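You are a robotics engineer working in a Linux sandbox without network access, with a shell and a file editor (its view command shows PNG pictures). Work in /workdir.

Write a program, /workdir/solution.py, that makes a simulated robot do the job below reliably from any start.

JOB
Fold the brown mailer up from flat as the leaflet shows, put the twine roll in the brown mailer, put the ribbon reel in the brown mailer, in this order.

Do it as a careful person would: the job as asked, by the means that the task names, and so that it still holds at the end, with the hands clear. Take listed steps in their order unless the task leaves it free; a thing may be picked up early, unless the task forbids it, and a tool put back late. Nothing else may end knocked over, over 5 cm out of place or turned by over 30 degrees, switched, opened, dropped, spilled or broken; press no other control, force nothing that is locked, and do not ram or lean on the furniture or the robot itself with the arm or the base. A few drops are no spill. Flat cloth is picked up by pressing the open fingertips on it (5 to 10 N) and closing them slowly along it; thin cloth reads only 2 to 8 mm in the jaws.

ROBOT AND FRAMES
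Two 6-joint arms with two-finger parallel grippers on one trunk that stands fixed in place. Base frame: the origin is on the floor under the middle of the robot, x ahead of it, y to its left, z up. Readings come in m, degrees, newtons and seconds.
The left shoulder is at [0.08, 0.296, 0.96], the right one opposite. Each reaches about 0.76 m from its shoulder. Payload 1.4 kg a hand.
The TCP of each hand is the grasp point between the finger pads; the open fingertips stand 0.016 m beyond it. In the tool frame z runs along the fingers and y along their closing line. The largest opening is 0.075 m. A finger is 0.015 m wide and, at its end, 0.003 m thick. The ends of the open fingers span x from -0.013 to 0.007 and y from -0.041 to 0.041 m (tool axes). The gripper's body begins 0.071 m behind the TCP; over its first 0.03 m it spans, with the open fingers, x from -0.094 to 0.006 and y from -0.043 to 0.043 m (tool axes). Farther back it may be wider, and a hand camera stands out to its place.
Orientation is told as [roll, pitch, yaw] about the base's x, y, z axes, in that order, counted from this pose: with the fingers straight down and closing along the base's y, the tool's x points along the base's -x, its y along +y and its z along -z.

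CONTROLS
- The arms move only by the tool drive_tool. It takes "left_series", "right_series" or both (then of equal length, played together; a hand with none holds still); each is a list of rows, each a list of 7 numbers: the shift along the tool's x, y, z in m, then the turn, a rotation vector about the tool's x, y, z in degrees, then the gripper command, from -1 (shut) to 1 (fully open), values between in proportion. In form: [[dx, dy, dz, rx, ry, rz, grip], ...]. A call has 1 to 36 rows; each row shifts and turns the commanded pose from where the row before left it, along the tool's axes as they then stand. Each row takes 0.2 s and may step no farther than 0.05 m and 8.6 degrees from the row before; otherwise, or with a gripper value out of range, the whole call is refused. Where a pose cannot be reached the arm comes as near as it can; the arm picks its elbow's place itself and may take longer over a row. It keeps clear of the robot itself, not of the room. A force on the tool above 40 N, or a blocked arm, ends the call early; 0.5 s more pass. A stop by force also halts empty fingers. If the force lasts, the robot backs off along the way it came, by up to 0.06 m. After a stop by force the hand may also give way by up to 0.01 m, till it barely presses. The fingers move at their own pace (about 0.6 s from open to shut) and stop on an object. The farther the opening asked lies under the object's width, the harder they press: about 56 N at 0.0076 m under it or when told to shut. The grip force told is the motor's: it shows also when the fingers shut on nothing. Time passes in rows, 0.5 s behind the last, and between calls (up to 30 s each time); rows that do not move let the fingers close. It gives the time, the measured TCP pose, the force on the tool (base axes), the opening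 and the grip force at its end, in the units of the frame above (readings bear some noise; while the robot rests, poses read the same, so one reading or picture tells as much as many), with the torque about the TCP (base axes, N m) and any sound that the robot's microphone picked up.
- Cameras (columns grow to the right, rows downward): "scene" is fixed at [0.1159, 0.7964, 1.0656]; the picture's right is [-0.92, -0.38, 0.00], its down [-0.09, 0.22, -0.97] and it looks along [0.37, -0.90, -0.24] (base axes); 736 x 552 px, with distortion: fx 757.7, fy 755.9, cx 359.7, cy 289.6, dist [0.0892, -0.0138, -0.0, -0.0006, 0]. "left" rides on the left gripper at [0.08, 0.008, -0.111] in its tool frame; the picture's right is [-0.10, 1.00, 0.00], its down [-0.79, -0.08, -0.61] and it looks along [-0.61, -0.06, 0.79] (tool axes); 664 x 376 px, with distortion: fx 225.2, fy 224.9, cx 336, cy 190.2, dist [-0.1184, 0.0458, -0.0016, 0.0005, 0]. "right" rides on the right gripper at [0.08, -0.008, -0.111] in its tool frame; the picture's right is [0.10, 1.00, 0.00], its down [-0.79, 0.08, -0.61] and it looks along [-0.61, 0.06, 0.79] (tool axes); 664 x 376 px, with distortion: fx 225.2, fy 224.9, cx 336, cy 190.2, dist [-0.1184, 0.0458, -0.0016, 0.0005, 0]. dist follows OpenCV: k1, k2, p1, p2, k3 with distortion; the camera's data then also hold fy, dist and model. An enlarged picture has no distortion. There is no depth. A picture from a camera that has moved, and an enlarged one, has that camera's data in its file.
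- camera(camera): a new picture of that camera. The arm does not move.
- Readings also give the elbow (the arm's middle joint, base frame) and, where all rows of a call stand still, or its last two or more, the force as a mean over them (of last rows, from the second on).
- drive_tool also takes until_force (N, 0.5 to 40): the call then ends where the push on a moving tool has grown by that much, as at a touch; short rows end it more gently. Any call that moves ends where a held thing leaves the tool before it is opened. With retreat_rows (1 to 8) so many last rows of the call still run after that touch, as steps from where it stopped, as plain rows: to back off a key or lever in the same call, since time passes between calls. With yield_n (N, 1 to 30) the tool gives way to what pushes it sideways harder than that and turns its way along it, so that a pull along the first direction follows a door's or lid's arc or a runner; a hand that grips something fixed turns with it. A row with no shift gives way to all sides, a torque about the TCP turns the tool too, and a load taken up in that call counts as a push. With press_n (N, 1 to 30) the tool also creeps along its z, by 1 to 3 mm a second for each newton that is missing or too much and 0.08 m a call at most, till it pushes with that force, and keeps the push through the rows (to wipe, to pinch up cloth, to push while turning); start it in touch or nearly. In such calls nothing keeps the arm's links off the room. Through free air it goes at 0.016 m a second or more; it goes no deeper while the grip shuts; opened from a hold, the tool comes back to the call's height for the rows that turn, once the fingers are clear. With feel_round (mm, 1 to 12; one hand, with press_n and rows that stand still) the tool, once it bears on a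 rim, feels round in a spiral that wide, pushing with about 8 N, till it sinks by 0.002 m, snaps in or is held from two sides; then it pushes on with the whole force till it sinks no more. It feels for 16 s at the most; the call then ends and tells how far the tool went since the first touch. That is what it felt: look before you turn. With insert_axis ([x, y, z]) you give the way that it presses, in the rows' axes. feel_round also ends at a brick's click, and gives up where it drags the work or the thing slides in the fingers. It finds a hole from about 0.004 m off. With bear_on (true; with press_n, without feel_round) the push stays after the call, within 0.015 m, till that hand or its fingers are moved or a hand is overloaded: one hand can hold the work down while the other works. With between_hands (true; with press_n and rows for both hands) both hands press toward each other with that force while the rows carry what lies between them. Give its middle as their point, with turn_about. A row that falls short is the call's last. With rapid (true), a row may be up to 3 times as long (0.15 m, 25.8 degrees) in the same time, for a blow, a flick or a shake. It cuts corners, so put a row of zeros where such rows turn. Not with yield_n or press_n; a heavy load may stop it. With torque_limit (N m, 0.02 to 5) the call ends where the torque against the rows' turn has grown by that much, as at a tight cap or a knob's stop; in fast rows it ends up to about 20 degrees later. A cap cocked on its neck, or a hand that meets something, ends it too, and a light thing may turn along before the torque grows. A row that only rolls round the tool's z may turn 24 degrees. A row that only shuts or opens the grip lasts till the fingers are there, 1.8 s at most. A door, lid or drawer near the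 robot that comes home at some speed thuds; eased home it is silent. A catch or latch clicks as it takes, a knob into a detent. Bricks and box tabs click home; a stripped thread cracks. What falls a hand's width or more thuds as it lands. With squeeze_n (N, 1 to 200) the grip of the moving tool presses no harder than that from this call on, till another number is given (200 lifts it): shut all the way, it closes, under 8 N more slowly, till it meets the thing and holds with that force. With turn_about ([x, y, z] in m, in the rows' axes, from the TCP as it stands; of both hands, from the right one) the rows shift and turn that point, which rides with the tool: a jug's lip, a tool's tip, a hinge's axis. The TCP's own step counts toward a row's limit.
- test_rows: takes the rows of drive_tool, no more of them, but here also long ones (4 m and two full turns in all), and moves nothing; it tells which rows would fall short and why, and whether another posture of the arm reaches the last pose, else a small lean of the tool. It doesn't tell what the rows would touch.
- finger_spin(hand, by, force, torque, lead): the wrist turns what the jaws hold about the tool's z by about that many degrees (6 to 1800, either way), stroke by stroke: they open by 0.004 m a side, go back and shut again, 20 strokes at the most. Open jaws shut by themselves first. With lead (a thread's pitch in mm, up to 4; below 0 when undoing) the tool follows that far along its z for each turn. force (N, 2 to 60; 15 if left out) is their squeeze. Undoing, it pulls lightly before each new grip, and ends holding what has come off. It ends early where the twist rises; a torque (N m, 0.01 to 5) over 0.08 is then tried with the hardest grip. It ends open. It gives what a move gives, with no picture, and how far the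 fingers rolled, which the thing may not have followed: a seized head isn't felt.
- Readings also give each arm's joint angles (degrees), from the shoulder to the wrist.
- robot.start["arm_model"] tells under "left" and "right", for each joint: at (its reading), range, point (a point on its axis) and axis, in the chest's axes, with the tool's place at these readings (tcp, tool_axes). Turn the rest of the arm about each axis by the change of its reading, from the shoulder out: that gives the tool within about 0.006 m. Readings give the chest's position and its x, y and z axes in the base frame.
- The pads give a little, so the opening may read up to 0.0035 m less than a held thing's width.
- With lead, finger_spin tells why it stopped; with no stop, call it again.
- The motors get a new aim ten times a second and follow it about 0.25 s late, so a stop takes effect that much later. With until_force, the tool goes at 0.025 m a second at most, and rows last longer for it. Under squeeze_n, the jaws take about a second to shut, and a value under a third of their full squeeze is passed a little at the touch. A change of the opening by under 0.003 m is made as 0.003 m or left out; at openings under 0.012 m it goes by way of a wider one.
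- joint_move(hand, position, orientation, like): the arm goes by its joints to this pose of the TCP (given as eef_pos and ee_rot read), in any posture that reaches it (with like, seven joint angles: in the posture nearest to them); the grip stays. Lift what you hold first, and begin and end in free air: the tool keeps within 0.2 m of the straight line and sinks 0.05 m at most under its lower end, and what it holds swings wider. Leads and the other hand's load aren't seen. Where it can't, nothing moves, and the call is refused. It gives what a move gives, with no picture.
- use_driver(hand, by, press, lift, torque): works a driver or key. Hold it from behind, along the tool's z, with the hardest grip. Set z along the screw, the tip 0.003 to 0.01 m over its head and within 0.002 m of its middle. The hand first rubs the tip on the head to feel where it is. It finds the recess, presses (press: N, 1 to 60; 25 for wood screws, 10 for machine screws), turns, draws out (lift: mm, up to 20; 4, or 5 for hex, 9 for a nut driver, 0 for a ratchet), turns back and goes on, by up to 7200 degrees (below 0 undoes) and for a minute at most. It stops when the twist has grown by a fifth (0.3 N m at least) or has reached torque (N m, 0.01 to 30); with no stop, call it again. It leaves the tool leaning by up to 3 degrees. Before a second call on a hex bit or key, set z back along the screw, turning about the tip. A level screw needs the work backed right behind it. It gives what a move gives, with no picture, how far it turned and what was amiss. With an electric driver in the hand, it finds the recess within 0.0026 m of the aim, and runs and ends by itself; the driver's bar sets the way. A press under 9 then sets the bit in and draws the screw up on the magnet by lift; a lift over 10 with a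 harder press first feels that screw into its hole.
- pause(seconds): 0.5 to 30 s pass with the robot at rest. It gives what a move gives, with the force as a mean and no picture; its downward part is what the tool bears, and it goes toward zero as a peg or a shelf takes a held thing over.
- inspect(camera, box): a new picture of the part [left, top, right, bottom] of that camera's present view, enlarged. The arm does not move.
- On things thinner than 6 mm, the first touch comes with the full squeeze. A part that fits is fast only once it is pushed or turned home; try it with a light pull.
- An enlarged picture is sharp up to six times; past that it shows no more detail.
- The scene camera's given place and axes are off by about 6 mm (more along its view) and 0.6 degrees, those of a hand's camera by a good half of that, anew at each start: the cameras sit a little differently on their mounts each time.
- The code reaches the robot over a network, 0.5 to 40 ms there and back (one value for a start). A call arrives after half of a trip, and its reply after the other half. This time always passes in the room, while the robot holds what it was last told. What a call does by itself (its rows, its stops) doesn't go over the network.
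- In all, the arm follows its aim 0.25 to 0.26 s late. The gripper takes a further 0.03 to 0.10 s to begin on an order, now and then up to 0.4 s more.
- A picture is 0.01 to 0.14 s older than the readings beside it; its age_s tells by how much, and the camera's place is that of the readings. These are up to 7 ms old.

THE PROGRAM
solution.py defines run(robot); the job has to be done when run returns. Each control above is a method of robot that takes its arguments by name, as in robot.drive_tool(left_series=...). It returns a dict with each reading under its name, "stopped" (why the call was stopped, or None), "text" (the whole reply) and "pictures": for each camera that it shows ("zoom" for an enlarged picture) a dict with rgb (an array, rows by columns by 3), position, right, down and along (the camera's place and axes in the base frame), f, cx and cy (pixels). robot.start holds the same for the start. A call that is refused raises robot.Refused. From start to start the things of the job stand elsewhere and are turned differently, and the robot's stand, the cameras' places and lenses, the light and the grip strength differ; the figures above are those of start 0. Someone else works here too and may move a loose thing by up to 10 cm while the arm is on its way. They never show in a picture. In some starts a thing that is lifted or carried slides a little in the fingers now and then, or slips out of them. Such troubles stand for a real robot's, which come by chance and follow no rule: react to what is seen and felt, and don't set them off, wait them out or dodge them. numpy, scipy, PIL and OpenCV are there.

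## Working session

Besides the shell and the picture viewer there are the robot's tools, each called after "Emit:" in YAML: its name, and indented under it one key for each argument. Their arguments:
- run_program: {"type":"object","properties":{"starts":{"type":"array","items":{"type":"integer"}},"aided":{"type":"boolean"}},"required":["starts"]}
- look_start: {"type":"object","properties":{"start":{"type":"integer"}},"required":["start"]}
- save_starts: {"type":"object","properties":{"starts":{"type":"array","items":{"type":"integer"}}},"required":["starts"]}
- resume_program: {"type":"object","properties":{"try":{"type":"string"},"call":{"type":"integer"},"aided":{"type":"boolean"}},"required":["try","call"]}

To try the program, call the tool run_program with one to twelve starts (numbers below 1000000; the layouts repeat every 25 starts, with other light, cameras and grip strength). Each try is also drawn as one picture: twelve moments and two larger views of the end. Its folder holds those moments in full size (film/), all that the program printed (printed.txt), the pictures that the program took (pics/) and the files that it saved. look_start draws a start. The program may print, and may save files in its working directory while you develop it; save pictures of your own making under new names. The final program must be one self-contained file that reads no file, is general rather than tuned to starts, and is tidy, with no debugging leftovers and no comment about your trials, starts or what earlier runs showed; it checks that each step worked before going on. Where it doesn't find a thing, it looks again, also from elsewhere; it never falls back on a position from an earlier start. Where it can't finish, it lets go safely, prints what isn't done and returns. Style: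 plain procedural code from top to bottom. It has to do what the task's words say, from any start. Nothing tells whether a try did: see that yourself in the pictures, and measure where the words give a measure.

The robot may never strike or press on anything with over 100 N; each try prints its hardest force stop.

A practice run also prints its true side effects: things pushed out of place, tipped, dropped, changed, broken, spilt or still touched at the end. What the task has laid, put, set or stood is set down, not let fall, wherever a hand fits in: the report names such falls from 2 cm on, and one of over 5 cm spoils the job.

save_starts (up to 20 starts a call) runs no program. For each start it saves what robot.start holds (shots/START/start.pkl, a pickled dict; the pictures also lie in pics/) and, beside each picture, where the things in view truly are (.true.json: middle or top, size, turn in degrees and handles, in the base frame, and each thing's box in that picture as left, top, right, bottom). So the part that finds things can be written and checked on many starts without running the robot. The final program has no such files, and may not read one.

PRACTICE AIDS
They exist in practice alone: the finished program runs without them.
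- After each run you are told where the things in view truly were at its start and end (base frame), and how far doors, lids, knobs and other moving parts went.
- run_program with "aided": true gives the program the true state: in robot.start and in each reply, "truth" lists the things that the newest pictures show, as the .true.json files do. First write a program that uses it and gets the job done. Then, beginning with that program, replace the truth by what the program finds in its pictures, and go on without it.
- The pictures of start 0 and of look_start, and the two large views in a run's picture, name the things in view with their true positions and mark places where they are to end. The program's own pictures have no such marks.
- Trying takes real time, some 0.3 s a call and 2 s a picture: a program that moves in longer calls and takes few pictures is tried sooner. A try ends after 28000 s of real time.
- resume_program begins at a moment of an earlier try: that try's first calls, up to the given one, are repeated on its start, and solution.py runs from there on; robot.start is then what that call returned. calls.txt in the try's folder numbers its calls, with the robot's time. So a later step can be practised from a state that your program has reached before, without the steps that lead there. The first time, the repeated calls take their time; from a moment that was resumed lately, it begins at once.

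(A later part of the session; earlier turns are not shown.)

View /workdir/runs/075_start412/film.png

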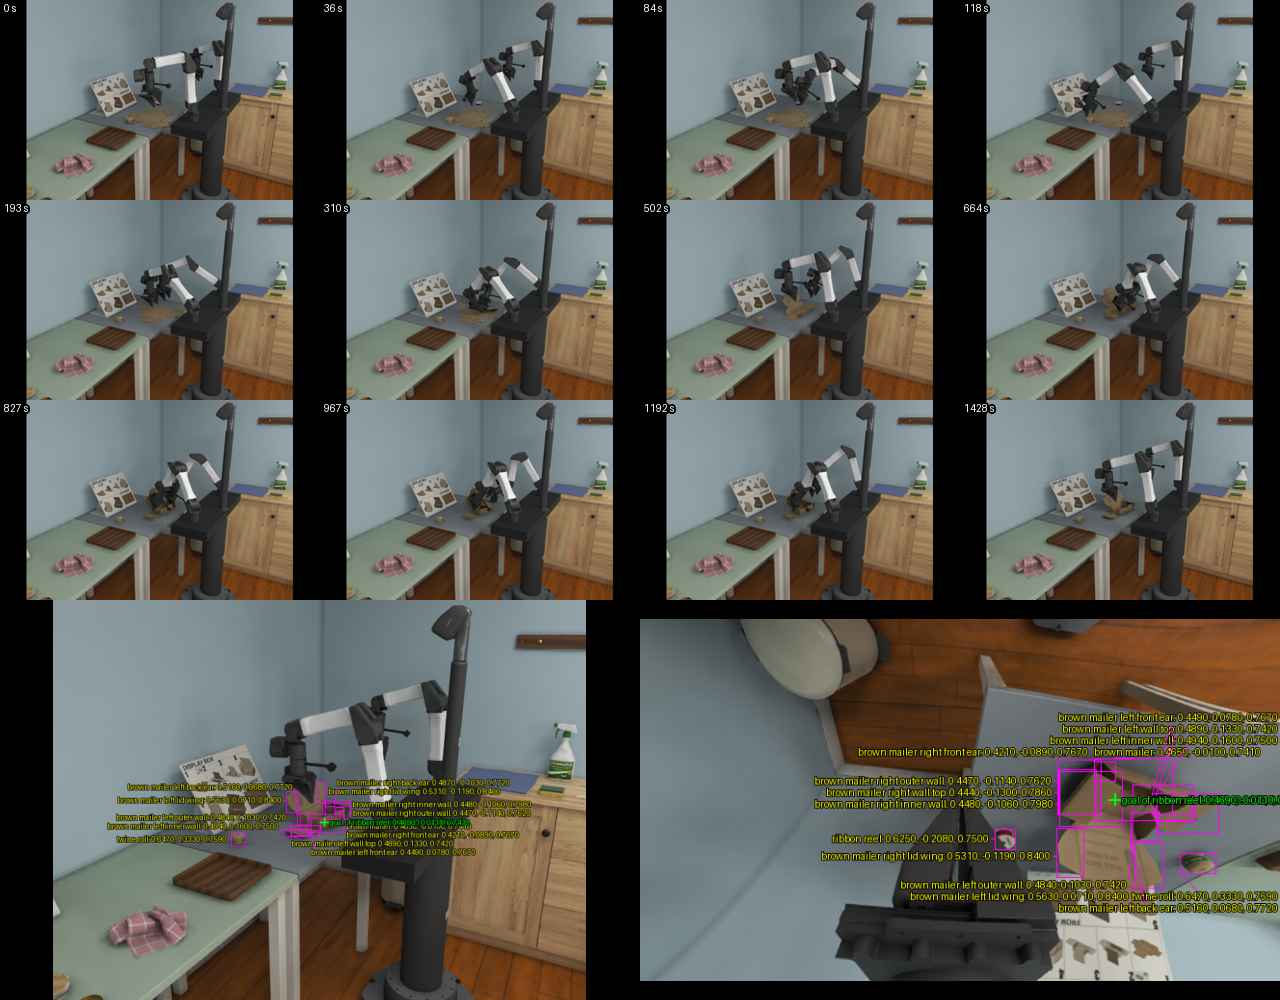

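```bash
cd /workdir && python3 tmp/zm.py 075_start412 '*' 4 490 '-12:' && cat src/x_dbg.py && cat tmp/cnt.py && ./mk.sh && python3 -m py_compile solution.py
```

```text
/workdir/runs/075_start412 12

import pickle, os, time
np.set_printoptions(precision=2,suppress=True,linewidth=170)
def bright(pic,k=1):
    im=pic['rgb'].astype(float); g=np.log(0.45)/np.log(max(im.mean(),10)/255); im=(255*(im/255)**min(g,1)).astype(np.uint8)
    return cv2.resize(im[:,:,::-1],None,fx=k,fy=k)
def draw(pic,X=None,ang={},k=1,edges=True):
    im=bright(pic,k)
    if 'robot' in pic:
        cs,_=cv2.findContours(cv2.resize(pic['robot'],None,fx=k,fy=k).astype(np.uint8),cv2.RETR_LIST,cv2.CHAIN_APPROX_NONE); cv2.drawContours(im,cs,-1,(0,200,0),1)
    if X is None: return im
    T=panels(X,ang)
    for n,p in BLANK.items():
        R,t=T[n]
        for l in p['loops']:
            l=(l[:,None]+(np.roll(l,-1,0)-l)[:,None]*np.arange(6)[None,:,None]/6).reshape(-1,3)
            P=l@R.T+t; ok=in_view(pic,P,-30); q=np.round(((project(pic,P)+.5)*k-.5)*8).astype(np.int32)
            for i in range(len(q)):
                if ok[i] and ok[i-1]: cv2.line(im,tuple(map(int,q[i])),tuple(map(int,q[i-1])),(255,255,0),1,cv2.LINE_AA,3)
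    if edges:
        for e in find_edges(pic,T,3)[1]: cv2.circle(im,(int((e[0]+.5)*k),int((e[1]+.5)*k)),1,(0,0,255),-1)
    return im
def mont(ims,cols=3,w=640,labels=None,path='/workdir/tmp/m1.png'):
    ims=[cv2.resize(i,(w,int(i.shape[0]*w/i.shape[1])),interpolation=cv2.INTER_AREA) for i in ims]; h=max(i.shape[0] for i in ims)
    out=np.zeros((h*((len(ims)+cols-1)//cols),w*cols,3),np.uint8)
    for k,i in enumerate(ims):
        if labels: cv2.putText(i,str(labels[k]),(4,16),0,.55,(0,255,255),2)
        out[k//cols*h:k//cols*h+i.shape[0],k%cols*w:k%cols*w+w]=i
    cv2.imwrite(path,out)
class Fake:
    def __init__(s,start): s.start=start
def shot(s):
    import json,glob
    st=pickle.load(open(f'/workdir/shots/{s}/start.pkl','rb')); setup(Fake(st)); T={}
    for f in glob.glob(f'/workdir/shots/{s}/pics/*.true.json'):
        for t in json.load(open(f))['things']: T[t['name']]=t
    return st,T
SH={'front':'F','back':'B','lid':'lid','tuck':'tuck'}
TN={'front':'front wall','back':'back wall','lid':'lid','tuck':'tuck flap'}
for _h in HANDS:
    for _a,_b,_c in (('front ear','front ear','fe'),('back ear','back ear','be'),('wing','lid wing','w'),('outer','outer wall','o'),('top','wall top','t'),('inner','inner wall','i')):
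        TN[_h+' '+_a]=_h+' '+_b; SH[_h+' '+_a]=_h[0]+_c
def truth():
    T={t['name']:t for t in (S['last'].get('truth') or [])}
    if S.get('truth'): T={t['name']:t for t in S['truth']}; S['last']['truth']=S['truth']; S['truth']=None
    return T
def tfolds():
    T=truth(); return {k:T['brown mailer '+n]['now'] for k,n in TN.items() if 'brown mailer '+n in T}
def tX():
    m=truth().get('brown mailer')
    if not m: return None
    R,t=flat_pose(*m['centre'][:2],m['yaw'])
    if 'gauge' not in S: Q=S['X'][0]@R.T; S['gauge']=(Q,S['X'][1]-Q@t)
    Q,d=S['gauge']; return Q@R,Q@t+d
def rep(tag,h=None,F=None,tip=(-4,0,16)):
    f=tfolds(); P=S.setdefault('shown',{}); s=' '.join(f'{SH[k]}{v:.0f}' for k,v in f.items() if abs(v-P.get(k,0))>1.4); P.update({k:v for k,v in f.items() if abs(v-P.get(k,0))>1.4}); e=ms=''
    if h: F=F or S['X']; e=f" {h[0]}:{np.round(tip_place(h,F,tip)).astype(int).tolist()} f{np.round(F[0].T@S['last'][h+'_ft_force']).astype(int).tolist()}".replace(', ',',')
    X=tX()
    if X:
        m=truth()['brown mailer']; d=np.round(S['X'][0].T@(X[1]-S['X'][1])*1000+[0,0,(m['centre'][2]-.7415)*1000]).astype(int); dy=wrap(yaw_of(X)-yaw_of(S['X']))
        if np.abs(d).max()>1 or abs(dy)>1.2 or m['tilt']: ms=f"M{d.tolist()} y{dy:.0f} t{m['tilt']}".replace(', ',',')
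    if ms==S.get('ms'): ms=''
    else: S['ms']=ms
    snd=[l[:80] for l in S['last']['text'].split('\n') if 'sound' in l or 'heard' in l]
    print(tag,'|',s,'|',ms,e,*snd)
def keep(pic):
    S['n']=S.get('n',0)+1
    pickle.dump((dict({k:v for k,v in pic.items() if k not in ('red','yellow','light','warm','card','robot')}),tX(),tfolds(),{k:S[k] for k in ('arm','offset','mount','cast','X','folds')}),open(f"v{S['n']:03d}.pkl",'wb'))
def cheat(cam):
    pic=look(cam); S['folds'].update(tfolds()); X=tX()
    F=fit([pic],X,S['folds'],{k:2 for k,v in S['folds'].items() if v>3},(4,4,1,.3,.3,2),(6,4,3,3))
    S['X']=flat_pose(*F['X'][1][:2],yaw_of(F['X'])); keep(pic)
    print('  seen',cam,S['X'][1][:2]*1000,round(yaw_of(S['X']),1),'vs truth',(F['X'][1]-X[1])*1000,round(wrap(yaw_of(F['X'])-yaw_of(X)),1),F['hits'],round(F['share'],2))
class Count:
    def __init__(s,r,n=0): s.r=r; s.n=n; s.start=r.start; s.Refused=r.Refused
    def __getattr__(s,k):
        def f(**kw):
            out=getattr(s.r,k)(**kw); s.n+=1; return out
        return f
def mark(name):
    print('== MARK',name,'call',S['robot'].n,'t',S['last']['time_s'])
    pickle.dump(({k:v for k,v in S.items() if k not in ('robot','truth','picture')},S['robot'].n),open(f'{name}.pkl','wb'))
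def restore(robot,run,name):
    import glob
    D,n=pickle.load(open(glob.glob(f'/workdir/runs/{run}*/{name}.pkl')[0],'rb')); S.update(D); S['robot']=Count(robot,n)

def titem(name):
    t=truth().get(name)
    if not t or 'gauge' not in S: return ''
    Q,d=S['gauge']; return f"true{np.round((Q@A(*t['centre'])+d-[0,0,TABLE])*1000).astype(int).tolist()} tilt{t.get('tilt')}"
def told(pic,F):
    keep(pic); X=tX(); f=tfolds()
    e=f"d{np.round(F['X'][0].T@(F['X'][1]-X[1])*1000).astype(int).tolist()} y{wrap(yaw_of(F['X'])-yaw_of(X)):.1f}".replace(', ',',') if X else ''
    print(f"  SEE{S['n']}",pic['camera'],np.round(F['X'][1][:2]*1000).astype(int).tolist(),round(yaw_of(F['X'])),e,F['hits'],round(F['share'],2),' '.join(f"{SH[k]}{F['folds'][k]:.0f}"+(f"/{f[k]:.0f}" if k in f and abs(f[k]-F['folds'][k])>2.5 else '') for k in F['folds'] if F['folds'][k] and not k.endswith('ear')))
import builtins,sys
def print(*a,**k):
    if os.environ.get('OFFLINE') or os.getcwd()=='/workdir': return builtins.print(*a,**k)
    with open('log.txt','a') as f: builtins.print(*a,**k,file=f)
    if str(a[0]).startswith(('Stopped','The mailer')): builtins.print(*a,**k)
def fine(tag,h=None,F=None,tip=(-4,0,16)):
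    f=tfolds(); P=S.setdefault('fine',{}); S.setdefault('shown',{}).update(f)
    ch={k:v for k,v in f.items() if abs(v-P.get(k,0))>0.55 and k not in ('lid','tuck') and not k.endswith('wing')}; P.update(ch)
    rep(tag+' '+' '.join(f'{SH[k]}{v:.1f}' for k,v in ch.items()),h,F,tip)
import re,sys,glob
for d in sorted(sum([glob.glob(f'runs/{r}_start*') for r in sys.argv[1].split(',')],[])):
    t=open(d+'/log.txt').read(); parts=re.split(r'== MARK (\w+).*\n',t); seg=dict(zip(parts[1::2],parts[0::2]))
    c=lambda s,p:len(re.findall(p,seg.get(s,''),re.M))
    sh=[float(l.split()[-0 or 0]) if 0 else float(re.search(r' \d+ (\d\.\d+)',l[l.find(' y'):]).group(1)) for l in t.split('\n') if 'SEE' in l and ' y' in l]
    print(d[5:],'mis',len(re.findall('^misfit',t,re.M)),'hop',len(re.findall(' hop',t)),'sl',c('station','^slide'),'F',c('front','^cracked'),c('front','^raised'),'B',c('back','^cracked'),c('back','^raised'),'gr',c('turned','^grasp'),'aj',c('ajar','^cracked'),
      'ears',c('ears',r'^\w+ \w+ ear'),'hold',c('ears','^hold'),'cl',c('clamped','on ear'),'R',c('right',r'\(-62'),c('right','^closed'),c('right','again'),c('right','^seated'),'L',c('left',r'\(-62'),c('left','^closed'),c('left','again'),c('left','^seated'),
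      'tw',c('twine','^gripped'),c('twine','^inside'),'re',c('ribbo','^gripped'),c('ribbo','^inside'),'cut',len(re.findall('CUT',t)),'minshare',sorted(sh)[:2], 'ins',re.findall(r'^inside \w+ \w+ ([\d.]+)',t,re.M))
```

View /workdir/tmp/m1.png

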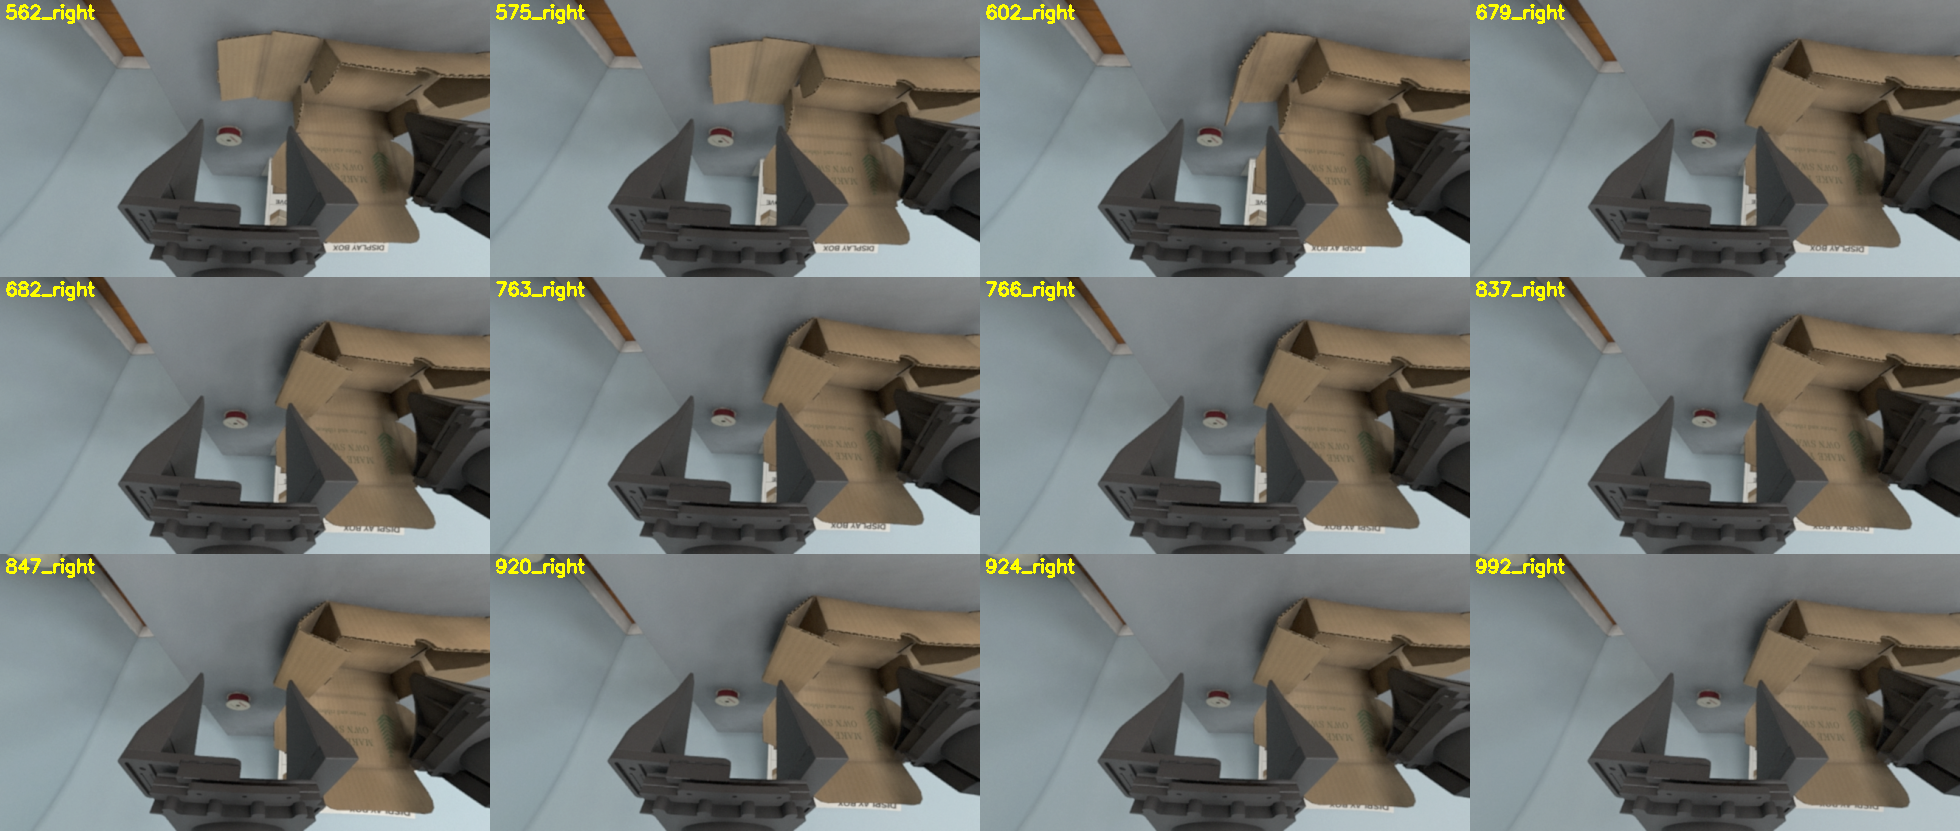

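Emit:
run_program:
  starts: [412,424]
  aided: true

```text
start 412: the program ran to its end; ended at 1128 s after 747 calls; force stops 0; side effects: none; picture: runs/076_start412/film.png
truly, at the start (base frame, m): brown mailer middle [0.514, 0.12, 0.741], turned 52.0 degrees; twine roll middle [0.568, 0.309, 0.759], turned -20.0 degrees; brown mailer inside top [0.511, 0.123, 0.743], turned 52.0 degrees; ribbon reel middle [0.563, -0.144, 0.75], turned 29.0 degrees; brown mailer tuck flap middle [0.334, 0.259, 0.741], turned to -0.0 degrees (shut 90.0, open 0.0); brown mailer right lid wing middle [0.45, 0.291, 0.741], turned to 0.0 degrees (shut 90.0, open 0.0); wooden tray middle [0.515, 0.595, 0.754], turned -90.0 degrees; brown mailer lid middle [0.392, 0.214, 0.741], turned to -0.0 degrees (shut 90.0, open 0.0)
truly, at the end (base frame, m): brown mailer middle [0.462, 0.0, 0.741], turned -99.0 degrees; twine roll middle [0.474, 0.033, 0.762], turned -26.0 degrees; brown mailer inside top [0.466, 0.0, 0.743], turned -99.0 degrees; ribbon reel middle [0.452, -0.027, 0.753], turned 27.0 degrees; brown mailer right lid wing middle [0.498, -0.103, 0.845], turned to -0.1 degrees (shut 90.0, open 0.0); brown mailer right wall top middle [0.448, -0.084, 0.794], turned to 93.7 degrees (shut 90.0, open 0.0); brown mailer left wall top middle [0.476, 0.084, 0.794], turned to 94.8 degrees (shut 90.0, open 0.0); brown mailer left lid wing middle [0.53, 0.087, 0.845], turned to 0.3 degrees (shut 90.0, open 0.0); brown mailer right outer wall middle [0.447, -0.087, 0.768], turned to 89.5 degrees (shut 90.0, open 0.0); brown mailer right inner wall middle [0.448, -0.08, 0.768], turned to 85.5 degrees (shut 90.0, open 0.0); brown mailer left outer wall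 middle [0.476, 0.088, 0.768], turned to 89.5 degrees (shut 90.0, open 0.0); brown mailer left inner wall middle [0.475, 0.081, 0.768], turned to 84.4 degrees (shut 90.0, open 0.0); brown mailer tuck flap middle [0.508, -0.007, 0.916], turned to 16.9 degrees (shut 90.0, open 0.0); brown mailer front wall middle [0.411, 0.009, 0.768], turned to 89.4 degrees (shut 90.0, open 0.0); wooden tray middle [0.515, 0.595, 0.754], turned -90.0 degrees; brown mailer lid middle [0.514, -0.008, 0.844], turned to -0.0 degrees (shut 90.0, open 0.0)
truly, parts that move: brown mailer tuck flap turns from 90 (shut) to 0 (open) degrees: -0 at the start, -0 to 42 on the way, 16.9 at the end; brown mailer right lid wing turns from 90 (shut) to 0 (open) degrees: 0 at the start, -0.2 to 0.3 on the way, -0.1 at the end; brown mailer lid turns from 90 (shut) to 0 (open) degrees: -0 at the start, -10.1 to 11.5 on the way, -0 at the end; brown mailer left lid wing turns from 90 (shut) to 0 (open) degrees: 0 at the start, 0 to 0.5 on the way, 0.3 at the end; brown mailer back wall turns from 90 (shut) to 0 (open) degrees: -0 at the start, -0.1 to 128.6 on the way, 89.3 at the end; brown mailer right back ear turns from 90 (shut) to 0 (open) degrees: 0 at the start, 0 to 136.9 on the way, 89.4 at the end; brown mailer left back ear turns from 90 (shut) to 0 (open) degrees: 0 at the start, 0 to 151.7 on the way, 89.4 at the end; brown mailer right outer wall turns from 90 (shut) to 0 (open) degrees: -0 at the start, -0.3 to 90.5 on the way, 89.5 at the end
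The mailer is folded, with the twine roll and the ribbon reel in it.

start 424: the program ran to its end; ended at 1136 s after 740 calls; force stops 2, the hardest at 40 N; side effects: none; picture: runs/076_start424/film.png
truly, at the start (base frame, m): brown mailer middle [0.401, 0.101, 0.741], turned -169.0 degrees; twine roll middle [0.308, 0.347, 0.759], turned 122.0 degrees; brown mailer inside top [0.401, 0.097, 0.743], turned -169.0 degrees; ribbon reel middle [0.501, -0.224, 0.75], turned -114.0 degrees; brown mailer front wall middle [0.386, 0.177, 0.741], turned to 0.0 degrees (shut 90.0, open 0.0); brown mailer right front ear middle [0.281, 0.156, 0.741], turned to -0.0 degrees (shut 90.0, open 0.0); brown mailer right outer wall middle [0.288, 0.08, 0.741], turned to -0.0 degrees (shut 90.0, open 0.0); brown mailer right wall top middle [0.258, 0.074, 0.741], turned to -0.0 degrees (shut 90.0, open 0.0); brown mailer left front ear middle [0.492, 0.196, 0.741], turned to -0.0 degrees (shut 90.0, open 0.0); brown mailer right lid wing middle [0.335, -0.069, 0.741], turned to 0.0 degrees (shut 90.0, open 0.0); brown mailer right inner wall middle [0.23, 0.069, 0.741], turned to -0.0 degrees (shut 90.0, open 0.0); brown mailer right back ear middle [0.31, 0.006, 0.741], turned to 0.0 degrees (shut 90.0, open 0.0); brown mailer back wall middle [0.415, 0.024, 0.741], turned to -0.0 degrees (shut 90.0, open 0.0); brown mailer left outer wall middle [0.514, 0.122, 0.741], turned to -0.0 degrees (shut 90.0, open 0.0); brown mailer left wall top middle [0.543, 0.128, 0.741], turned to -0.0 degrees (shut 90.0, open 0.0); brown mailer lid middle [0.43, -0.051, 0.741], turned to -0.0 degrees (shut 90.0, open 0.0)
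truly, at the end (base frame, m): brown mailer middle [0.45, 0.027, 0.742], turned -92.0 degrees; twine roll middle [0.462, 0.065, 0.762], turned 118.0 degrees; brown mailer inside top [0.454, 0.027, 0.743], turned -92.0 degrees; ribbon reel middle [0.44, 0.004, 0.753], turned -118.0 degrees; brown mailer left lid wing middle [0.506, 0.121, 0.845], turned to 0.2 degrees (shut 90.0, open 0.0); brown mailer left wall top middle [0.453, 0.112, 0.794], turned to 95.0 degrees (shut 90.0, open 0.0); brown mailer left outer wall middle [0.453, 0.116, 0.768], turned to 89.5 degrees (shut 90.0, open 0.0); brown mailer left inner wall middle [0.453, 0.109, 0.768], turned to 84.2 degrees (shut 90.0, open 0.0); brown mailer right lid wing middle [0.498, -0.071, 0.845], turned to 0.3 degrees (shut 90.0, open 0.0); brown mailer left back ear middle [0.483, 0.111, 0.767], turned to 89.4 degrees (shut 90.0, open 0.0); brown mailer right wall top middle [0.446, -0.058, 0.794], turned to 93.7 degrees (shut 90.0, open 0.0); brown mailer tuck flap middle [0.496, 0.025, 0.916], turned to 14.7 degrees (shut 90.0, open 0.0); brown mailer right outer wall middle [0.446, -0.061, 0.768], turned to 89.5 degrees (shut 90.0, open 0.0); wooden tray middle [0.415, 0.595, 0.754], turned -90.0 degrees; brown mailer right inner wall middle [0.446, -0.054, 0.768], turned to 85.5 degrees (shut 90.0, open 0.0); brown mailer front wall middle [0.398, 0.029, 0.768], turned to 89.5 degrees (shut 90.0, open 0.0)
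truly, parts that move: brown mailer front wall turns from 90 (shut) to 0 (open) degrees: 0 at the start, 0 to 146.5 on the way, 89.5 at the end; brown mailer right front ear turns from 90 (shut) to 0 (open) degrees: -0 at the start, -27.9 to 153.4 on the way, 89.4 at the end; brown mailer right outer wall turns from 90 (shut) to 0 (open) degrees: -0 at the start, -0.3 to 90.4 on the way, 89.5 at the end; brown mailer right wall top turns from 90 (shut) to 0 (open) degrees: -0 at the start, -0.1 to 97.8 on the way, 93.7 at the end; brown mailer left front ear turns from 90 (shut) to 0 (open) degrees: -0 at the start, -27.9 to 154.4 on the way, 89.4 at the end; brown mailer right lid wing turns from 90 (shut) to 0 (open) degrees: 0 at the start, 0 to 0.5 on the way, 0.3 at the end; brown mailer right inner wall turns from 90 (shut) to 0 (open) degrees: -0 at the start, -0.4 to 110 on the way, 85.5 at the end; brown mailer right back ear turns from 90 (shut) to 0 (open) degrees: 0 at the start, 0 to 145.7 on the way, 89.4 at the end
The mailer is folded, with the twine roll and the ribbon reel in it.
```

```bash
cd /workdir && awk '/== MARK ears/,/== MARK right/' runs/076_start412/log.txt | cut -c1-170; grep MARK runs/076_start412/log.txt; ls runs/076_start412/*.pkl | grep -v '/v[0-9]'; cat src/d_side.py
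```

```text
== MARK ears call 499 t 765.8
  SEE26 left [468, 15] -90 d[-2,1,0] y-0.6 248 1.01 F88/80 tuck19 B64 lid-1 ri18 li15
  around |  | M[2,-1,-1] y1 t0  l:[32,84,37] f[-2,-1,0]
  on ear w2.1 |  |   l:[33,85,37] f[1,-1,1]
  swung | B84 |   l:[20,83,28] f[0,-2,8]
clamp w2.1 |  |   l:[16,84,22] f[-2,1,17]
unpin |  | M[2,-1,0] y1 t0 
== MARK clamped call 517 t 789.8
  SEE27 right [465, 11] -90 d[2,-2,-2] y0.4 222 0.96 F88/80 tuck31 B86 lid-5 ri18 li11/14
  upright 1.5 F92.7 B85.2 lfe92.6 lbe89.9 lt0.9 li14.5 rfe95.4 rbe81.1 |  | M[-2,3,0] y1 t0  r:[-54,-76,35] f[-3,0,2]
straight F88.1 ri16.9 |  |   r:[-91,-152,66] f[2,1,-2]
  SEE28 right [465, 11] -90 d[2,-3,-2] y-0.4 219 0.95 F88 tuck31 B86 lid-5/-0 ri17 li11/14
  (-101, np.float64(5.881057691497834)) w36 [-103.    6.] |  | M[-2,3,0] y0 t0 
  (-96, 24) w36 [-99.  22.] | ro5 rt2 ri20 |  
  (-76, 32) w30 [-80.  28.] | ro9 rt6 ri28 | M[-2,3,0] y-1 t0 
  deep w24.6 d-5.9 x4.0 | lbe92 ro20 ri23 | M[-5,1,0] y-3 t0 
  deep w14.7 d-2.0 x4.0 | ro22 rt3 ri20 | M[-6,0,0] y-3 t0 
  deep w14.7 d0.2 x7.2 |  | M[-6,-1,0] y-4 t0 
  clamped w3.0 d3.8 | ro20 rt5 ri18 | M[-7,-1,0] y-4 t0  r:[-12,-47,18] f[-1,-1,1]
  roll 22 48 w3.0 | ro17 rt8 |   r:[-10,-50,15] f[1,5,0]
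  roll 10 45 w3.3 | lbe94 ro6 rt16 ri24 | M[-7,-1,-1] y-4 t0  r:[-12,-53,4] f[2,4,6]
  roll 6 32 w3.3 | ro-0 rt31 ri28 | M[-7,-2,-1] y-4 t0  r:[-13,-53,-1] f[-4,2,7]
  roll 5 18 w3.6 | rt41 ri30 |   r:[-14,-51,0] f[-2,-2,9]
  roll 4 4 w3.6 | rt56 |   r:[-14,-50,2] f[-3,-1,8]
  roll 3 -8 w3.6 | rt70 ri27 |   r:[-13,-49,4] f[-4,0,9]
  roll 3 -16 w3.6 | rt79 ri26 |   r:[-13,-48,4] f[-3,0,11]
  lifted w3.0 | ro30 rt53 ri15 | M[-5,0,0] y-3 t1  r:[-7,-39,33] f[0,-1,-3]
top | rt44 ri17 | M[-5,0,0] y-3 t0  r:[-17,-50,97] f[5,2,-4]
  SEE29 right [464, 13] -93 d[3,-1,-2] y-0.4 218 0.94 F88 tuck31 B87 lid-5/-0 ri12/17 li12/14 ro11 rt51/44
  (-62, np.float64(5.0)) w75 [-63.   4.] | ro12 | M[-3,1,0] y0 t0 
  (-50, np.float64(5.0)) w75 [-52.   4.] |  |  
  (-44, 17) w75 [-47.  13.] | ro18 |  
  (-36, 28) w75 [-38.  22.] | B89 ro27 | M[-5,0,2] y-2 t3 
  (-22, 37) w75 [-22.  36.] | lbe98 rbe84 ro49 | M[-8,-6,2] y-5 t2 
  (3, 39) w75 [ 3. 40.] | B86 rbe89 ro84 | M[-9,-7,0] y-6 t0 
  (3, 38) w57 [ 4. 36.] | lbe100 ro81 | M[-10,-8,0] y-7 t0 
  (3, 37) w46 [ 6. 35.] | ro85 rt60 ri23 | M[-11,-9,0] y-8 t0 
  (3, 36) w37 [ 6. 39.] | rt75 ri29 | M[-11,-9,0] y-7 t0 
  (3, 34) w26 [ 7. 37.] | rfe90 ro89 rt98 ri40 |  
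  (3, 25) w26 [ 5. 28.] | ri52 | M[-11,-9,-1] y-7 t0 
  shut 7 w20.1 B86.5 lbe99.8 lo1.1 rfe89.3 rbe89.3 ro88.8 rt97.6 ri62.2 |  | M[-11,-8,-1] y-7 t0  r:[-4,16,26] f[1,2,0]
  shut 12 w19.8 rt96.8 ri63.3 |  |   r:[-4,16,26] f[2,3,0]
  shut 25 w18.3 rt90.2 ri72.6 |  |   r:[-4,15,27] f[1,2,0]
  shut 45 w15.3 rfe90.0 rbe90.0 ro90.5 rt76.8 ri90.7 |  |   r:[-4,15,27] f[0,0,1]
  let up w21.3 rfe89.3 rbe89.3 ro88.5 rt78.6 ri86.1 |  | M[-10,-8,0] y-7 t0 
  shut 12 w15.6 ri90.4 |  | M[-10,-8,-1] y-7 t0  r:[-4,14,26] f[0,2,0]
  shut 25 w13.8 ro89.7 rt73.8 ri97.4 |  |   r:[-4,13,26] f[1,-1,2]
  shut 45 w9.6 lbe96.8 rt70.8 ri109.2 |  | M[-6,-4,-1] y-4 t0  r:[2,9,27] f[4,4,-1]
  eased w9.9 g21 rt69.7 ri110.3 |  | M[-6,-4,0] y-5 t0 
  eased w10.8 g5 rt70.4 ri108.0 |  | M[-6,-5,-1] y-5 t0 
  eased w9.9 g18 ri109.5 |  | M[-6,-4,0] y-5 t0 
  eased w10.8 g5 ri108.3 |  | M[-6,-4,-1] y-5 t0 
  down 9 w11.1 g5  |  |   r:[-3,8,19] f[1,1,9]
  down 15 w11.1 g5  |  | M[-6,-5,-1] y-5 t0  r:[-6,7,9] f[3,2,10]
  again B87.3 ri106.0 |  | M[-6,-5,0] y-5 t0  r:[-5,8,22] f[5,6,-4]
  shut 7 w10.2 ri110.1 |  | M[-5,-4,0] y-4 t0  r:[-4,8,22] f[0,1,-1]
  down 9 w9.6 g26 rt79.1 ri101.3 |  | M[-5,-4,-1] y-4 t0  r:[-5,8,20] f[-1,1,12]
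  down 15 w9.6 g26  |  |   r:[-5,6,19] f[-1,0,20]
  again lbe96.2 rt79.7 ri99.4 |  | M[-5,-3,0] y-4 t0  r:[-4,6,21] f[1,1,-2]
  shut 7 w10.2 ri100.4 |  |   r:[-4,8,21] f[1,2,-1]
  down 9 w10.2 g6 rt80.6 ri99.8 |  | M[-4,-3,-1] y-4 t0  r:[-5,7,17] f[-1,0,12] heard: click
closed 1 |  | M[-4,-3,0] y-4 t0 
  SEE30 right [460, 15] -97 d[3,0,-2] y0.1 161 0.89 F85/88 tuck31 B89 lid-6/-0 ri95 li16 ro91 rt85/80
  on top | rt82 ri97 | M[-4,2,-1] y1 t0  r:[-6,20,58] f[-5,0,6]
  seat 8 rt84.2 ri95.0 |  |   r:[-7,17,49] f[-1,0,6]
  seat 16 rt95.0 ri84.3 |  |   r:[-9,15,45] f[-2,0,16]
seated |  | M[-4,2,0] y1 t0 
clamp wall w8.7 | rt94 ri87 | M[-4,2,-1] y1 t0  r:[-4,3,13] f[0,-1,18]
unpin | lbe90 | M[-4,2,0] y1 t1 
== MARK right call 623 t 949.4
== MARK ready call 99 t 110.5
== MARK room call 152 t 178.8
== MARK station call 197 t 250.4
== MARK front call 269 t 373.3
== MARK back call 325 t 476.0
== MARK turned call 364 t 528.2
== MARK ajar call 425 t 615.7
== MARK ears call 499 t 765.8
== MARK clamped call 517 t 789.8
== MARK right call 623 t 949.4
== MARK left call 696 t 1059.7
== MARK twine call 722 t 1094.4
== MARK ribbo call 747 t 1127.8
runs/076_start412/ajar.pkl
runs/076_start412/back.pkl
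runs/076_start412/clamped.pkl
runs/076_start412/ears.pkl
runs/076_start412/front.pkl
runs/076_start412/left.pkl
runs/076_start412/ready.pkl
runs/076_start412/ribbo.pkl
runs/076_start412/right.pkl
runs/076_start412/room.pkl
runs/076_start412/station.pkl
runs/076_start412/turned.pkl
runs/076_start412/twine.pkl


# ---------------------------------------------------------------- the ears

def look_at_side(h, *guesses):
    hover(h, h + ' outer', (-15 * SIDE[h], -75, 95), stance(0, 0, 25, h == 'left'), *guesses)


def fold_ear(h, ear):
    """Push the front or back ear well round with a fingertip from the side, so that it rests square to its wall."""
    F, s = frame('floor'), SIDE[h]
    end, goal, R = (1, 157, stance(0, 50 * s, 40)) if ear == 'back' else (-1, 141, stance(0, 48 * s, 12))

    def point(a, force=0.):
        push = force * (0.3 + a / 110) * A(-end * cos(a), s * sin(a), 0)
        return aim(h, F, (end * (54 - 36 * sin(a)), -s * (85 + 36 * cos(a)), 24), R, push=push)

    approach(h, aim(h, F, (end * 88 + 5, -s * 171, 64), R, opening=0), 0.81)
    go(h, aim(h, F, (end * 88 + 5, -s * 121, 24), R), step=0.015)
    go(h, *[point(a, 1) for a in (0, 30, 60, 90, 110, 128)], step=0.008)
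    rep('  ear 128', h, F)  # DEV
    order = goal - 8
    for _ in range(3):
        go(h, point(order, 1), step=0.006, still=1)
        x, y, _ = tip_place(h, F)
        short = goal - np.degrees(np.arctan2(54 - end * x, -s * y - 85))
        rep(f'  ear {order:.0f} short {short:.0f}', h, F)  # DEV
        if short < 2:
            break
        order += min(short, 10)
    wait(10)
    if ear == 'back':
        go(h, aim(h, F, tip_place(h, F) - 75 * R[:, 2], R), step=0.008)
    else:
        go(h, *[point(a) for a in (130, 105, 80, 55)], step=0.008)
    go(h, aim(h, F, (-30, -s * 165, 70), R))
    S['folds'][f'{h} {ear} ear'] = 92
    rep(f'{h} {ear} ear', h, F)  # DEV


def hold_for(h):
    """Pin the floor with the other hand, and look whether the mailer still lies under it as it should."""
    for _ in range(3):
        before = S['X']
        hold(OTHER[h], frame('floor'), (-4, 34 * SIDE[h]), stance(0, -17 * SIDE[h], 33))
        look_at_side(h)
        if np.linalg.norm(S['X'][1] - before[1]) < 0.02:
            return
        let_go()
        look_at_side(h)
        if not at_station(S['facing']):
            move_mailer(HANDS, S['facing'])
    raise Stuck('the mailer does not stay under the fingers')


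def fold_ears(h):
    hold_for(h)
    ears = ['back', 'front']
    for _ in range(3):
        for ear in ears:
            fold_ear(h, ear)
        look_at_side(h)
        ears = [ear for ear in ears if sticks_out(h, ear)]
        if not ears:
            return
    raise Stuck(f'the {h} {ears[0]} ear does not stay in')


def straighten_front(h):
    """Push the front wall, which the ears have drawn outward, upright again: the ears of a leaning wall stand so
    high that the side wall cannot close over them."""
    look_at_side(h)
    F, s = frame('floor'), SIDE[h]
    R = stance(0, 55 * s, 8)
    approach(h, aim(h, F, (-90, -s * 150, 55), R, opening=0), 0.81)
    go(h, aim(h, F, (-90, -s * 72, 34), R), step=0.02)
    for force in (1.5, 2.5, 4):
        go(h, aim(h, F, (-56, -s * 72, 34), R, push=(force, 0, 0)), step=0.008, still=1)
        fine(f'  upright {force}', h, F)  # DEV
        if tip_place(h, F)[0] > -57:
            break
    go(h, aim(h, F, (-82, -s * 72, 34), R), step=0.004)
    go(h, aim(h, F, (-90, -s * 150, 70), R))
    fine('straight', h, F)  # DEV


def ear_grip(h, wall, off, opening, force=0.):
    """The waypoint of jaws astride a back ear, or drawn off it, when the back wall stands at this angle."""
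    R = stance(0, 0, wall - 46)
    place = A(51.5 + 24 * cos(wall) - 28.5 * sin(wall), -85 * SIDE[h], 1.5 + 24 * sin(wall) + 28.5 * cos(wall))
    return aim(h, frame('floor'), place - off * R[:, 2], R, (1, 0, 16), opening, (0, 0, -force))


def pin_ear(h, start, wall):
    """Swing the back wall by the ear that the hand holds, and pin the mailer through the ear's lower edge."""
    S['pins'].pop(h, None)
    go(h, ear_grip(h, start, 0, 0), step=0.012)
    go(h, *[ear_grip(h, a, 0, 0, 2) for a in np.linspace(start, wall, 5)[1:]], step=0.005, turn=3, still=1)
    rep('  swung', h, frame('floor'), (1, 0, 16))  # DEV
    pin(h, ear_grip(h, wall, 0, 0, 17), ear_grip(h, wall, 0, 0), ear_grip(h, wall, 0, 34), ear_grip(h, wall, 70, 34))
    rep(f'clamp w{width(h):.1f}', h, frame('floor'), (1, 0, 16))  # DEV
    S['folds']['back'], S['ear held at'] = 86, wall


def clamp_ear(h):
    """Pinch a back ear and hold the back wall almost upright by it."""
    for _ in range(3):
        look_at_side(h)
        approach(h, ear_grip(h, 66, 70, 44))
        go(h, ear_grip(h, 66, 0, 44), step=0.012, still=1)
        rep('  around', h, frame('floor'), (1, 0, 16))  # DEV
        go(h, ear_grip(h, 66, 0, 10), step=0.003)
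        go(h, ear_grip(h, 66, 0, 0), squeeze_n=200, still=3)
        rep(f'  on ear w{width(h):.1f}', h, frame('floor'), (1, 0, 16))  # DEV
        if 1 < width(h) < 5:
            return pin_ear(h, 66, 88)
        go(h, ear_grip(h, 66, 0, 44), ear_grip(h, 66, 70, 44))
    raise Stuck(f'the {h} back ear is not caught')


def trim_back(h):
    """Set the back wall right. Leaning in, it pinches the inner wall; leaning out, it lifts its ear against it."""
    if 'ear held at' in S and abs(S['seen']['back'] - 87) > 1.5:
        pin_ear(h, S['ear held at'], S['ear held at'] - 4 * np.sign(S['seen']['back'] - 87))


# ---------------------------------------------------------------- the side walls

LEAN = 33


def side_point(h, y, z, tilt, opening, *push):
    """The waypoint that brings the tip of the outer finger to a place beside a side wall."""
    flip = h == 'left'
    return aim(h, frame(h + ' outer'), (-7 * SIDE[h], y, z), stance(0, tilt, LEAN, flip),
               (1, (2 * flip - 1) * opening / 2, 16), opening, (0, *push) if push else None)


def outer_tip(h):
    """Where the tip of the outer finger is, across the side wall's crease and above the table."""
    return tip_place(h, frame(h + ' outer'), (1, -SIDE[h] * width(h) / 2, 16))[1:]


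def side_way(h, *points):
    for args in points:
        go(h, side_point(h, *args), step=0.006, turn=4)
        rep(f'  {args[:2]} w{width(h):.0f} {outer_tip(h).round()}')  # DEV


def roll_top(h):
    """Slide the jaws over the inner wall and the wall's narrow top, and bend the crease behind that."""
    F, flip, along = frame(h + ' outer'), h == 'left', -10 * SIDE[h]
    approach(h, side_point(h, -130, 50, 52, 36), 0.82)
    go(h, side_point(h, -127, 14, 52, 36), still=1)
    go(h, side_point(h, -122, 6, 52, 36), step=0.004, still=1)
    z = 6 + np.clip(6 - outer_tip(h)[1], -3, 3) * 0.7
    side_way(h, (-101, z, 52, 36), (-96, 24, 52, 36, 0, 0.7), (-76, 32, 50, 30, 0.6, 0.6))

    def point(outer, tilt, opening, depth, force):
        crease = A(along, -53.1 * cos(outer), 1.5 + 53.1 * sin(outer))
        place = crease - depth * A(0, -sin(tilt), cos(tilt)) - 1.5 * A(0, cos(tilt), sin(tilt))
        tip = 1, -SIDE[h] * max(opening, 3) / 2, 16
        return aim(h, F, place, stance(0, tilt, LEAN, flip), tip, opening, force * A(0, sin(outer), cos(outer)))

    def depth_now():
        p = tip_place(h, F, (1, -SIDE[h] * (width(h) / 2 - 1.5), 16))
        return 53.1 - np.hypot(p[1], p[2] - 1.5)

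    depth = 4
    for opening in (24, 14, 14):
        go(h, point(32, 50, opening, depth, 1), step=0.006, still=1)
        rep(f'  deep w{width(h):.1f} d{depth_now():.1f} x{depth:.1f}')  # DEV
        depth += np.clip(0.8 * (2 - depth_now()), -4, 4) * (opening < 20)
    go(h, point(32, 50, 0, depth, 0), squeeze_n=18, still=2)
    rep(f'  clamped w{width(h):.1f} d{depth_now():.1f}', h, F, (1, 0, 16))  # DEV
    for outer, tilt, force in ((22, 48, 2), (10, 45, 5), (6, 32, 6), (5, 18, 7), (4, 4, 7), (3, -8, 7), (3, -16, 7)):
        go(h, point(outer, tilt, 0, 2, -force), step=0.008, turn=4)
        rep(f'  roll {outer} {tilt} w{width(h):.1f}', h, F, (1, 0, 16))  # DEV
    wait(4)
    go(h, point(5, -8, 0, 0, -1), point(25, -8, 0, 0, 1), point(42, -8, 0, 0, 1.5), step=0.008, still=3)
    rep(f'  lifted w{width(h):.1f}', h, F, (1, 0, 16))  # DEV
    go(h, point(28, 0, 0, 0, 0), step=0.008)
    go(h, aim(h, F, (along, -47, 38), stance(0, 0, LEAN, flip), (1, 0, 16), 34), step=0.008, still=1)
    go(h, aim(h, F, (2 * along, -47, 100), stance(0, 0, LEAN, flip), (1, 0, 16), 34), step=0.02)
    S['folds'].update(side_state(h, 14, 52, 15))
    rep('top', h, F)  # DEV


def wall_grip(h, z, opening, force=0.):
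    """The waypoint of jaws that stand astride a side wall. Higher up they stand farther from the lid."""
    along = -SIDE[h] * (7 + 0.4 * max(z - 25, 0))
    return aim(h, frame(h + ' outer'), (along, 3.5, z), stance(0, 0, LEAN, h == 'left'), (1, 0, 16), opening,
               (0, 0, -force))


def shut_wall(h):
    """Squeeze a doubled wall shut, no harder than it takes: a hard squeeze sets the tab beyond the slot.
    The tab drags on the floor, so the jaws let up now and then."""
    for squeezes in [(7, 12, 25, 45)] + 5 * [(12, 25, 45)]:
        for squeeze in squeezes:
            go(h, wall_grip(h, 24, 0, 1), step=0.005, still=4, squeeze_n=squeeze)
            fine(f'  shut {squeeze} w{width(h):.1f}', h, frame(h + ' outer'), (1, 0, 16))  # DEV
            if width(h) < (10.4 if squeeze < 45 else 11.5):
                return
        set_grip(h, width(h) + 6, still=2)
        fine(f'  let up w{width(h):.1f}')  # DEV


def stroke_down(h):
    """Take a shut wall lightly and let the jaws slide down it, which draws its tab into the slot."""
    clicks = S['clicks']
    for squeeze in (3, 3, 4, 5):
        if width(h) > 10.4 or S['last'][h + '_grip_force'] > 9:
            set_grip(h, 14, still=2)
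            set_grip(h, 0, squeeze_n=squeeze, still=5)
            fine(f'  eased w{width(h):.1f} g{S["last"][h + "_grip_force"]:.0f}')  # DEV
    for force in (9, 15):
        if S['clicks'] == clicks:
            go(h, wall_grip(h, 12, 0, force), step=0.01, still=2, squeeze_n=4)
            fine(f'  down {force} w{width(h):.1f} g{S["last"][h + "_grip_force"]:.0f}', h, frame(h + ' outer'), (1, 0, 16))  # DEV
    go(h, wall_grip(h, 12, 0), step=0.012, still=1)


def raise_side(h, reach):
    """Lift the outer wall with one finger, to this far beyond its crease, and turn the inner wall in with the other.
    False if the jaws jam on them."""
    z = np.clip(S['seen'][h + ' outer'] / 3, 5, 12)
    go(h, side_point(h, -85, 62, 50, 75), side_point(h, -70, 22, 50, 75), still=1)
    side_way(h, (-62, z, 50, 75), (-50, z, 50, 75), (-44, 17, 50, 75, 0.5, 0.5), (-36, 28, 53, 75, 1.2, 1),
             (-22, 37, 58, 75, 2.3, 1))
    extra = np.zeros(2)
    for z, tilt, opening, inward, down in ((39, 58, 75, 2.2, 0), (38, 56, 52, 2, 0), (37, 38, 44, 1.4, 0.5),
                                           (36, 19, 35, 0.9, 1.3), (34, 0, 27, 0.6, 2), (25, 0, 26, 0.6, 3.5)):
        side_way(h, (reach, z, tilt, opening, inward + extra[0], extra[1] - down))
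        extra += np.clip(0.12 * (A(reach, z) - outer_tip(h)), -0.6, 0.6)
        if opening == 44 and width(h) > 52:
            side_way(h, (reach, 38, 50, 75), (-22, 42, 50, 75), (-60, 45, 50, 75), (-85, 62, 50, 75))
            return False
    return True


def latch(h):
    """With the jaws astride a doubled wall, draw its tab home, and let go."""
    clicks = S['clicks']
    for attempt in range(4):
        if attempt:
            go(h, wall_grip(h, 12, 16), still=2)
            go(h, wall_grip(h, 26, 16), step=0.005, still=1)
            fine('  again', h, frame(h + ' outer'), (1, 0, 16))  # DEV
        shut_wall(h)
        if width(h) < 6.5:
            break
        if S['clicks'] == clicks:
            stroke_down(h)
        if S['clicks'] > clicks:
            break
    go(h, wall_grip(h, 16, 32), still=2)
    go(h, wall_grip(h, 25, 32), wall_grip(h, 90, 32), step=0.015)
    rep(f'closed {S["clicks"] - clicks}')  # DEV


def seat(h):
    """Lay the closed fingers across the top of a side wall and press its tab down into the slot."""
    F, R = frame(h + ' outer'), stance(0, 55, 28, h == 'left')

    def point(z, force=0.):
        return aim(h, F, (-8 * SIDE[h], 19, z), R, (1, 0, 16), 0, (0, 0, -force))

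    go(h, point(90), point(66), still=1)
    go(h, point(54, 2), step=0.005)
    rep('  on top', h, F, (1, 0, 16))  # DEV
    for force in (8, 16):
        go(h, point(53, force), step=0.01, still=2)
        fine(f'  seat {force}', h, F, (1, 0, 16))  # DEV
    go(h, point(54), step=0.012)
    go(h, point(90))


def side_state(h, outer, top, inner):
    return {h + ' outer': outer, h + ' top': top, h + ' inner': inner}


def stands(h):
    """Look whether a side wall that was shut has stayed up."""
    S['folds'].update(side_state(h, 90, 85, 95))
    look_at_side(h, side_state(h, 53, 45, 65), side_state(h, 45, 50, 25), side_state(h, 14, 52, 20))
    if S['seen'][h + ' outer'] < 75:
        adopt(h + ' outer', h + ' top', h + ' inner')
    return S['seen'][h + ' outer'] >= 75


def close_side(h, up):
    """Shut a side wall, which may be up already, until its tab clicks. Tells whether it did."""
    clicks = S['clicks']
    for attempt in range(5):
        if attempt or S['seen']['back'] > 90.5:
            trim_back(OTHER[h])
            up = stands(h)
        if up:
            go(h, wall_grip(h, 90, 36))
            go(h, wall_grip(h, 26, 36), step=0.015, still=1)
        if up or raise_side(h, (3 if 'ear held at' in S else -2) + attempt):
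            latch(h)
        up = stands(h)
        if up:
            seat(h)
            rep('seated')  # DEV
            if S['clicks'] > clicks:
                return True
    if not up:
        raise Stuck(f'the tab of the {h} wall is not in its slot')
    return False


def fold_side(h):
    look_at_side(h)
    roll_top(h)
    look_at_side(h)
    return close_side(h, False)


def clamp_wall(h):
    """Pinch a finished side wall, which keeps its ears in place, and pin the mailer through it."""
    go(h, wall_grip(h, 90, 34))
    go(h, wall_grip(h, 25, 34), wall_grip(h, 14, 34), step=0.015, still=1)
    go(h, wall_grip(h, 14, 0), squeeze_n=40, still=3)
    pin(h, wall_grip(h, 12, 0, 18), wall_grip(h, 14, 0), wall_grip(h, 14, 32), wall_grip(h, 90, 32))
    rep(f'clamp wall w{width(h):.1f}', h, frame(h + ' outer'))  # DEV


def fold_ends():
    """Both ends: the ears in, the outer walls up, the inner walls rolled over them."""
    fold_ears('right')
    retire('right')
    unpin('left')
    fold_ears('left')
    mark('ears')  # DEV
    clamp_ear('left')
    unpin('right')
    mark('clamped')  # DEV
    straighten_front('right')
    latched = {'right': fold_side('right')}
    clamp_wall('right')
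    unpin('left')
    del S['ear held at']
    mark('right')  # DEV
    latched['left'] = fold_side('left')
    if not latched['right']:
        clamp_wall('left')
        unpin('right')
        latched['right'] = close_side('right', stands('right'))
    let_go()
    for h in HANDS:
        if not latched[h]:
            print(f'The {h} wall stands, but its tab was not heard to click.')
    fine('ends')  # DEV
    mark('left')  # DEV
```

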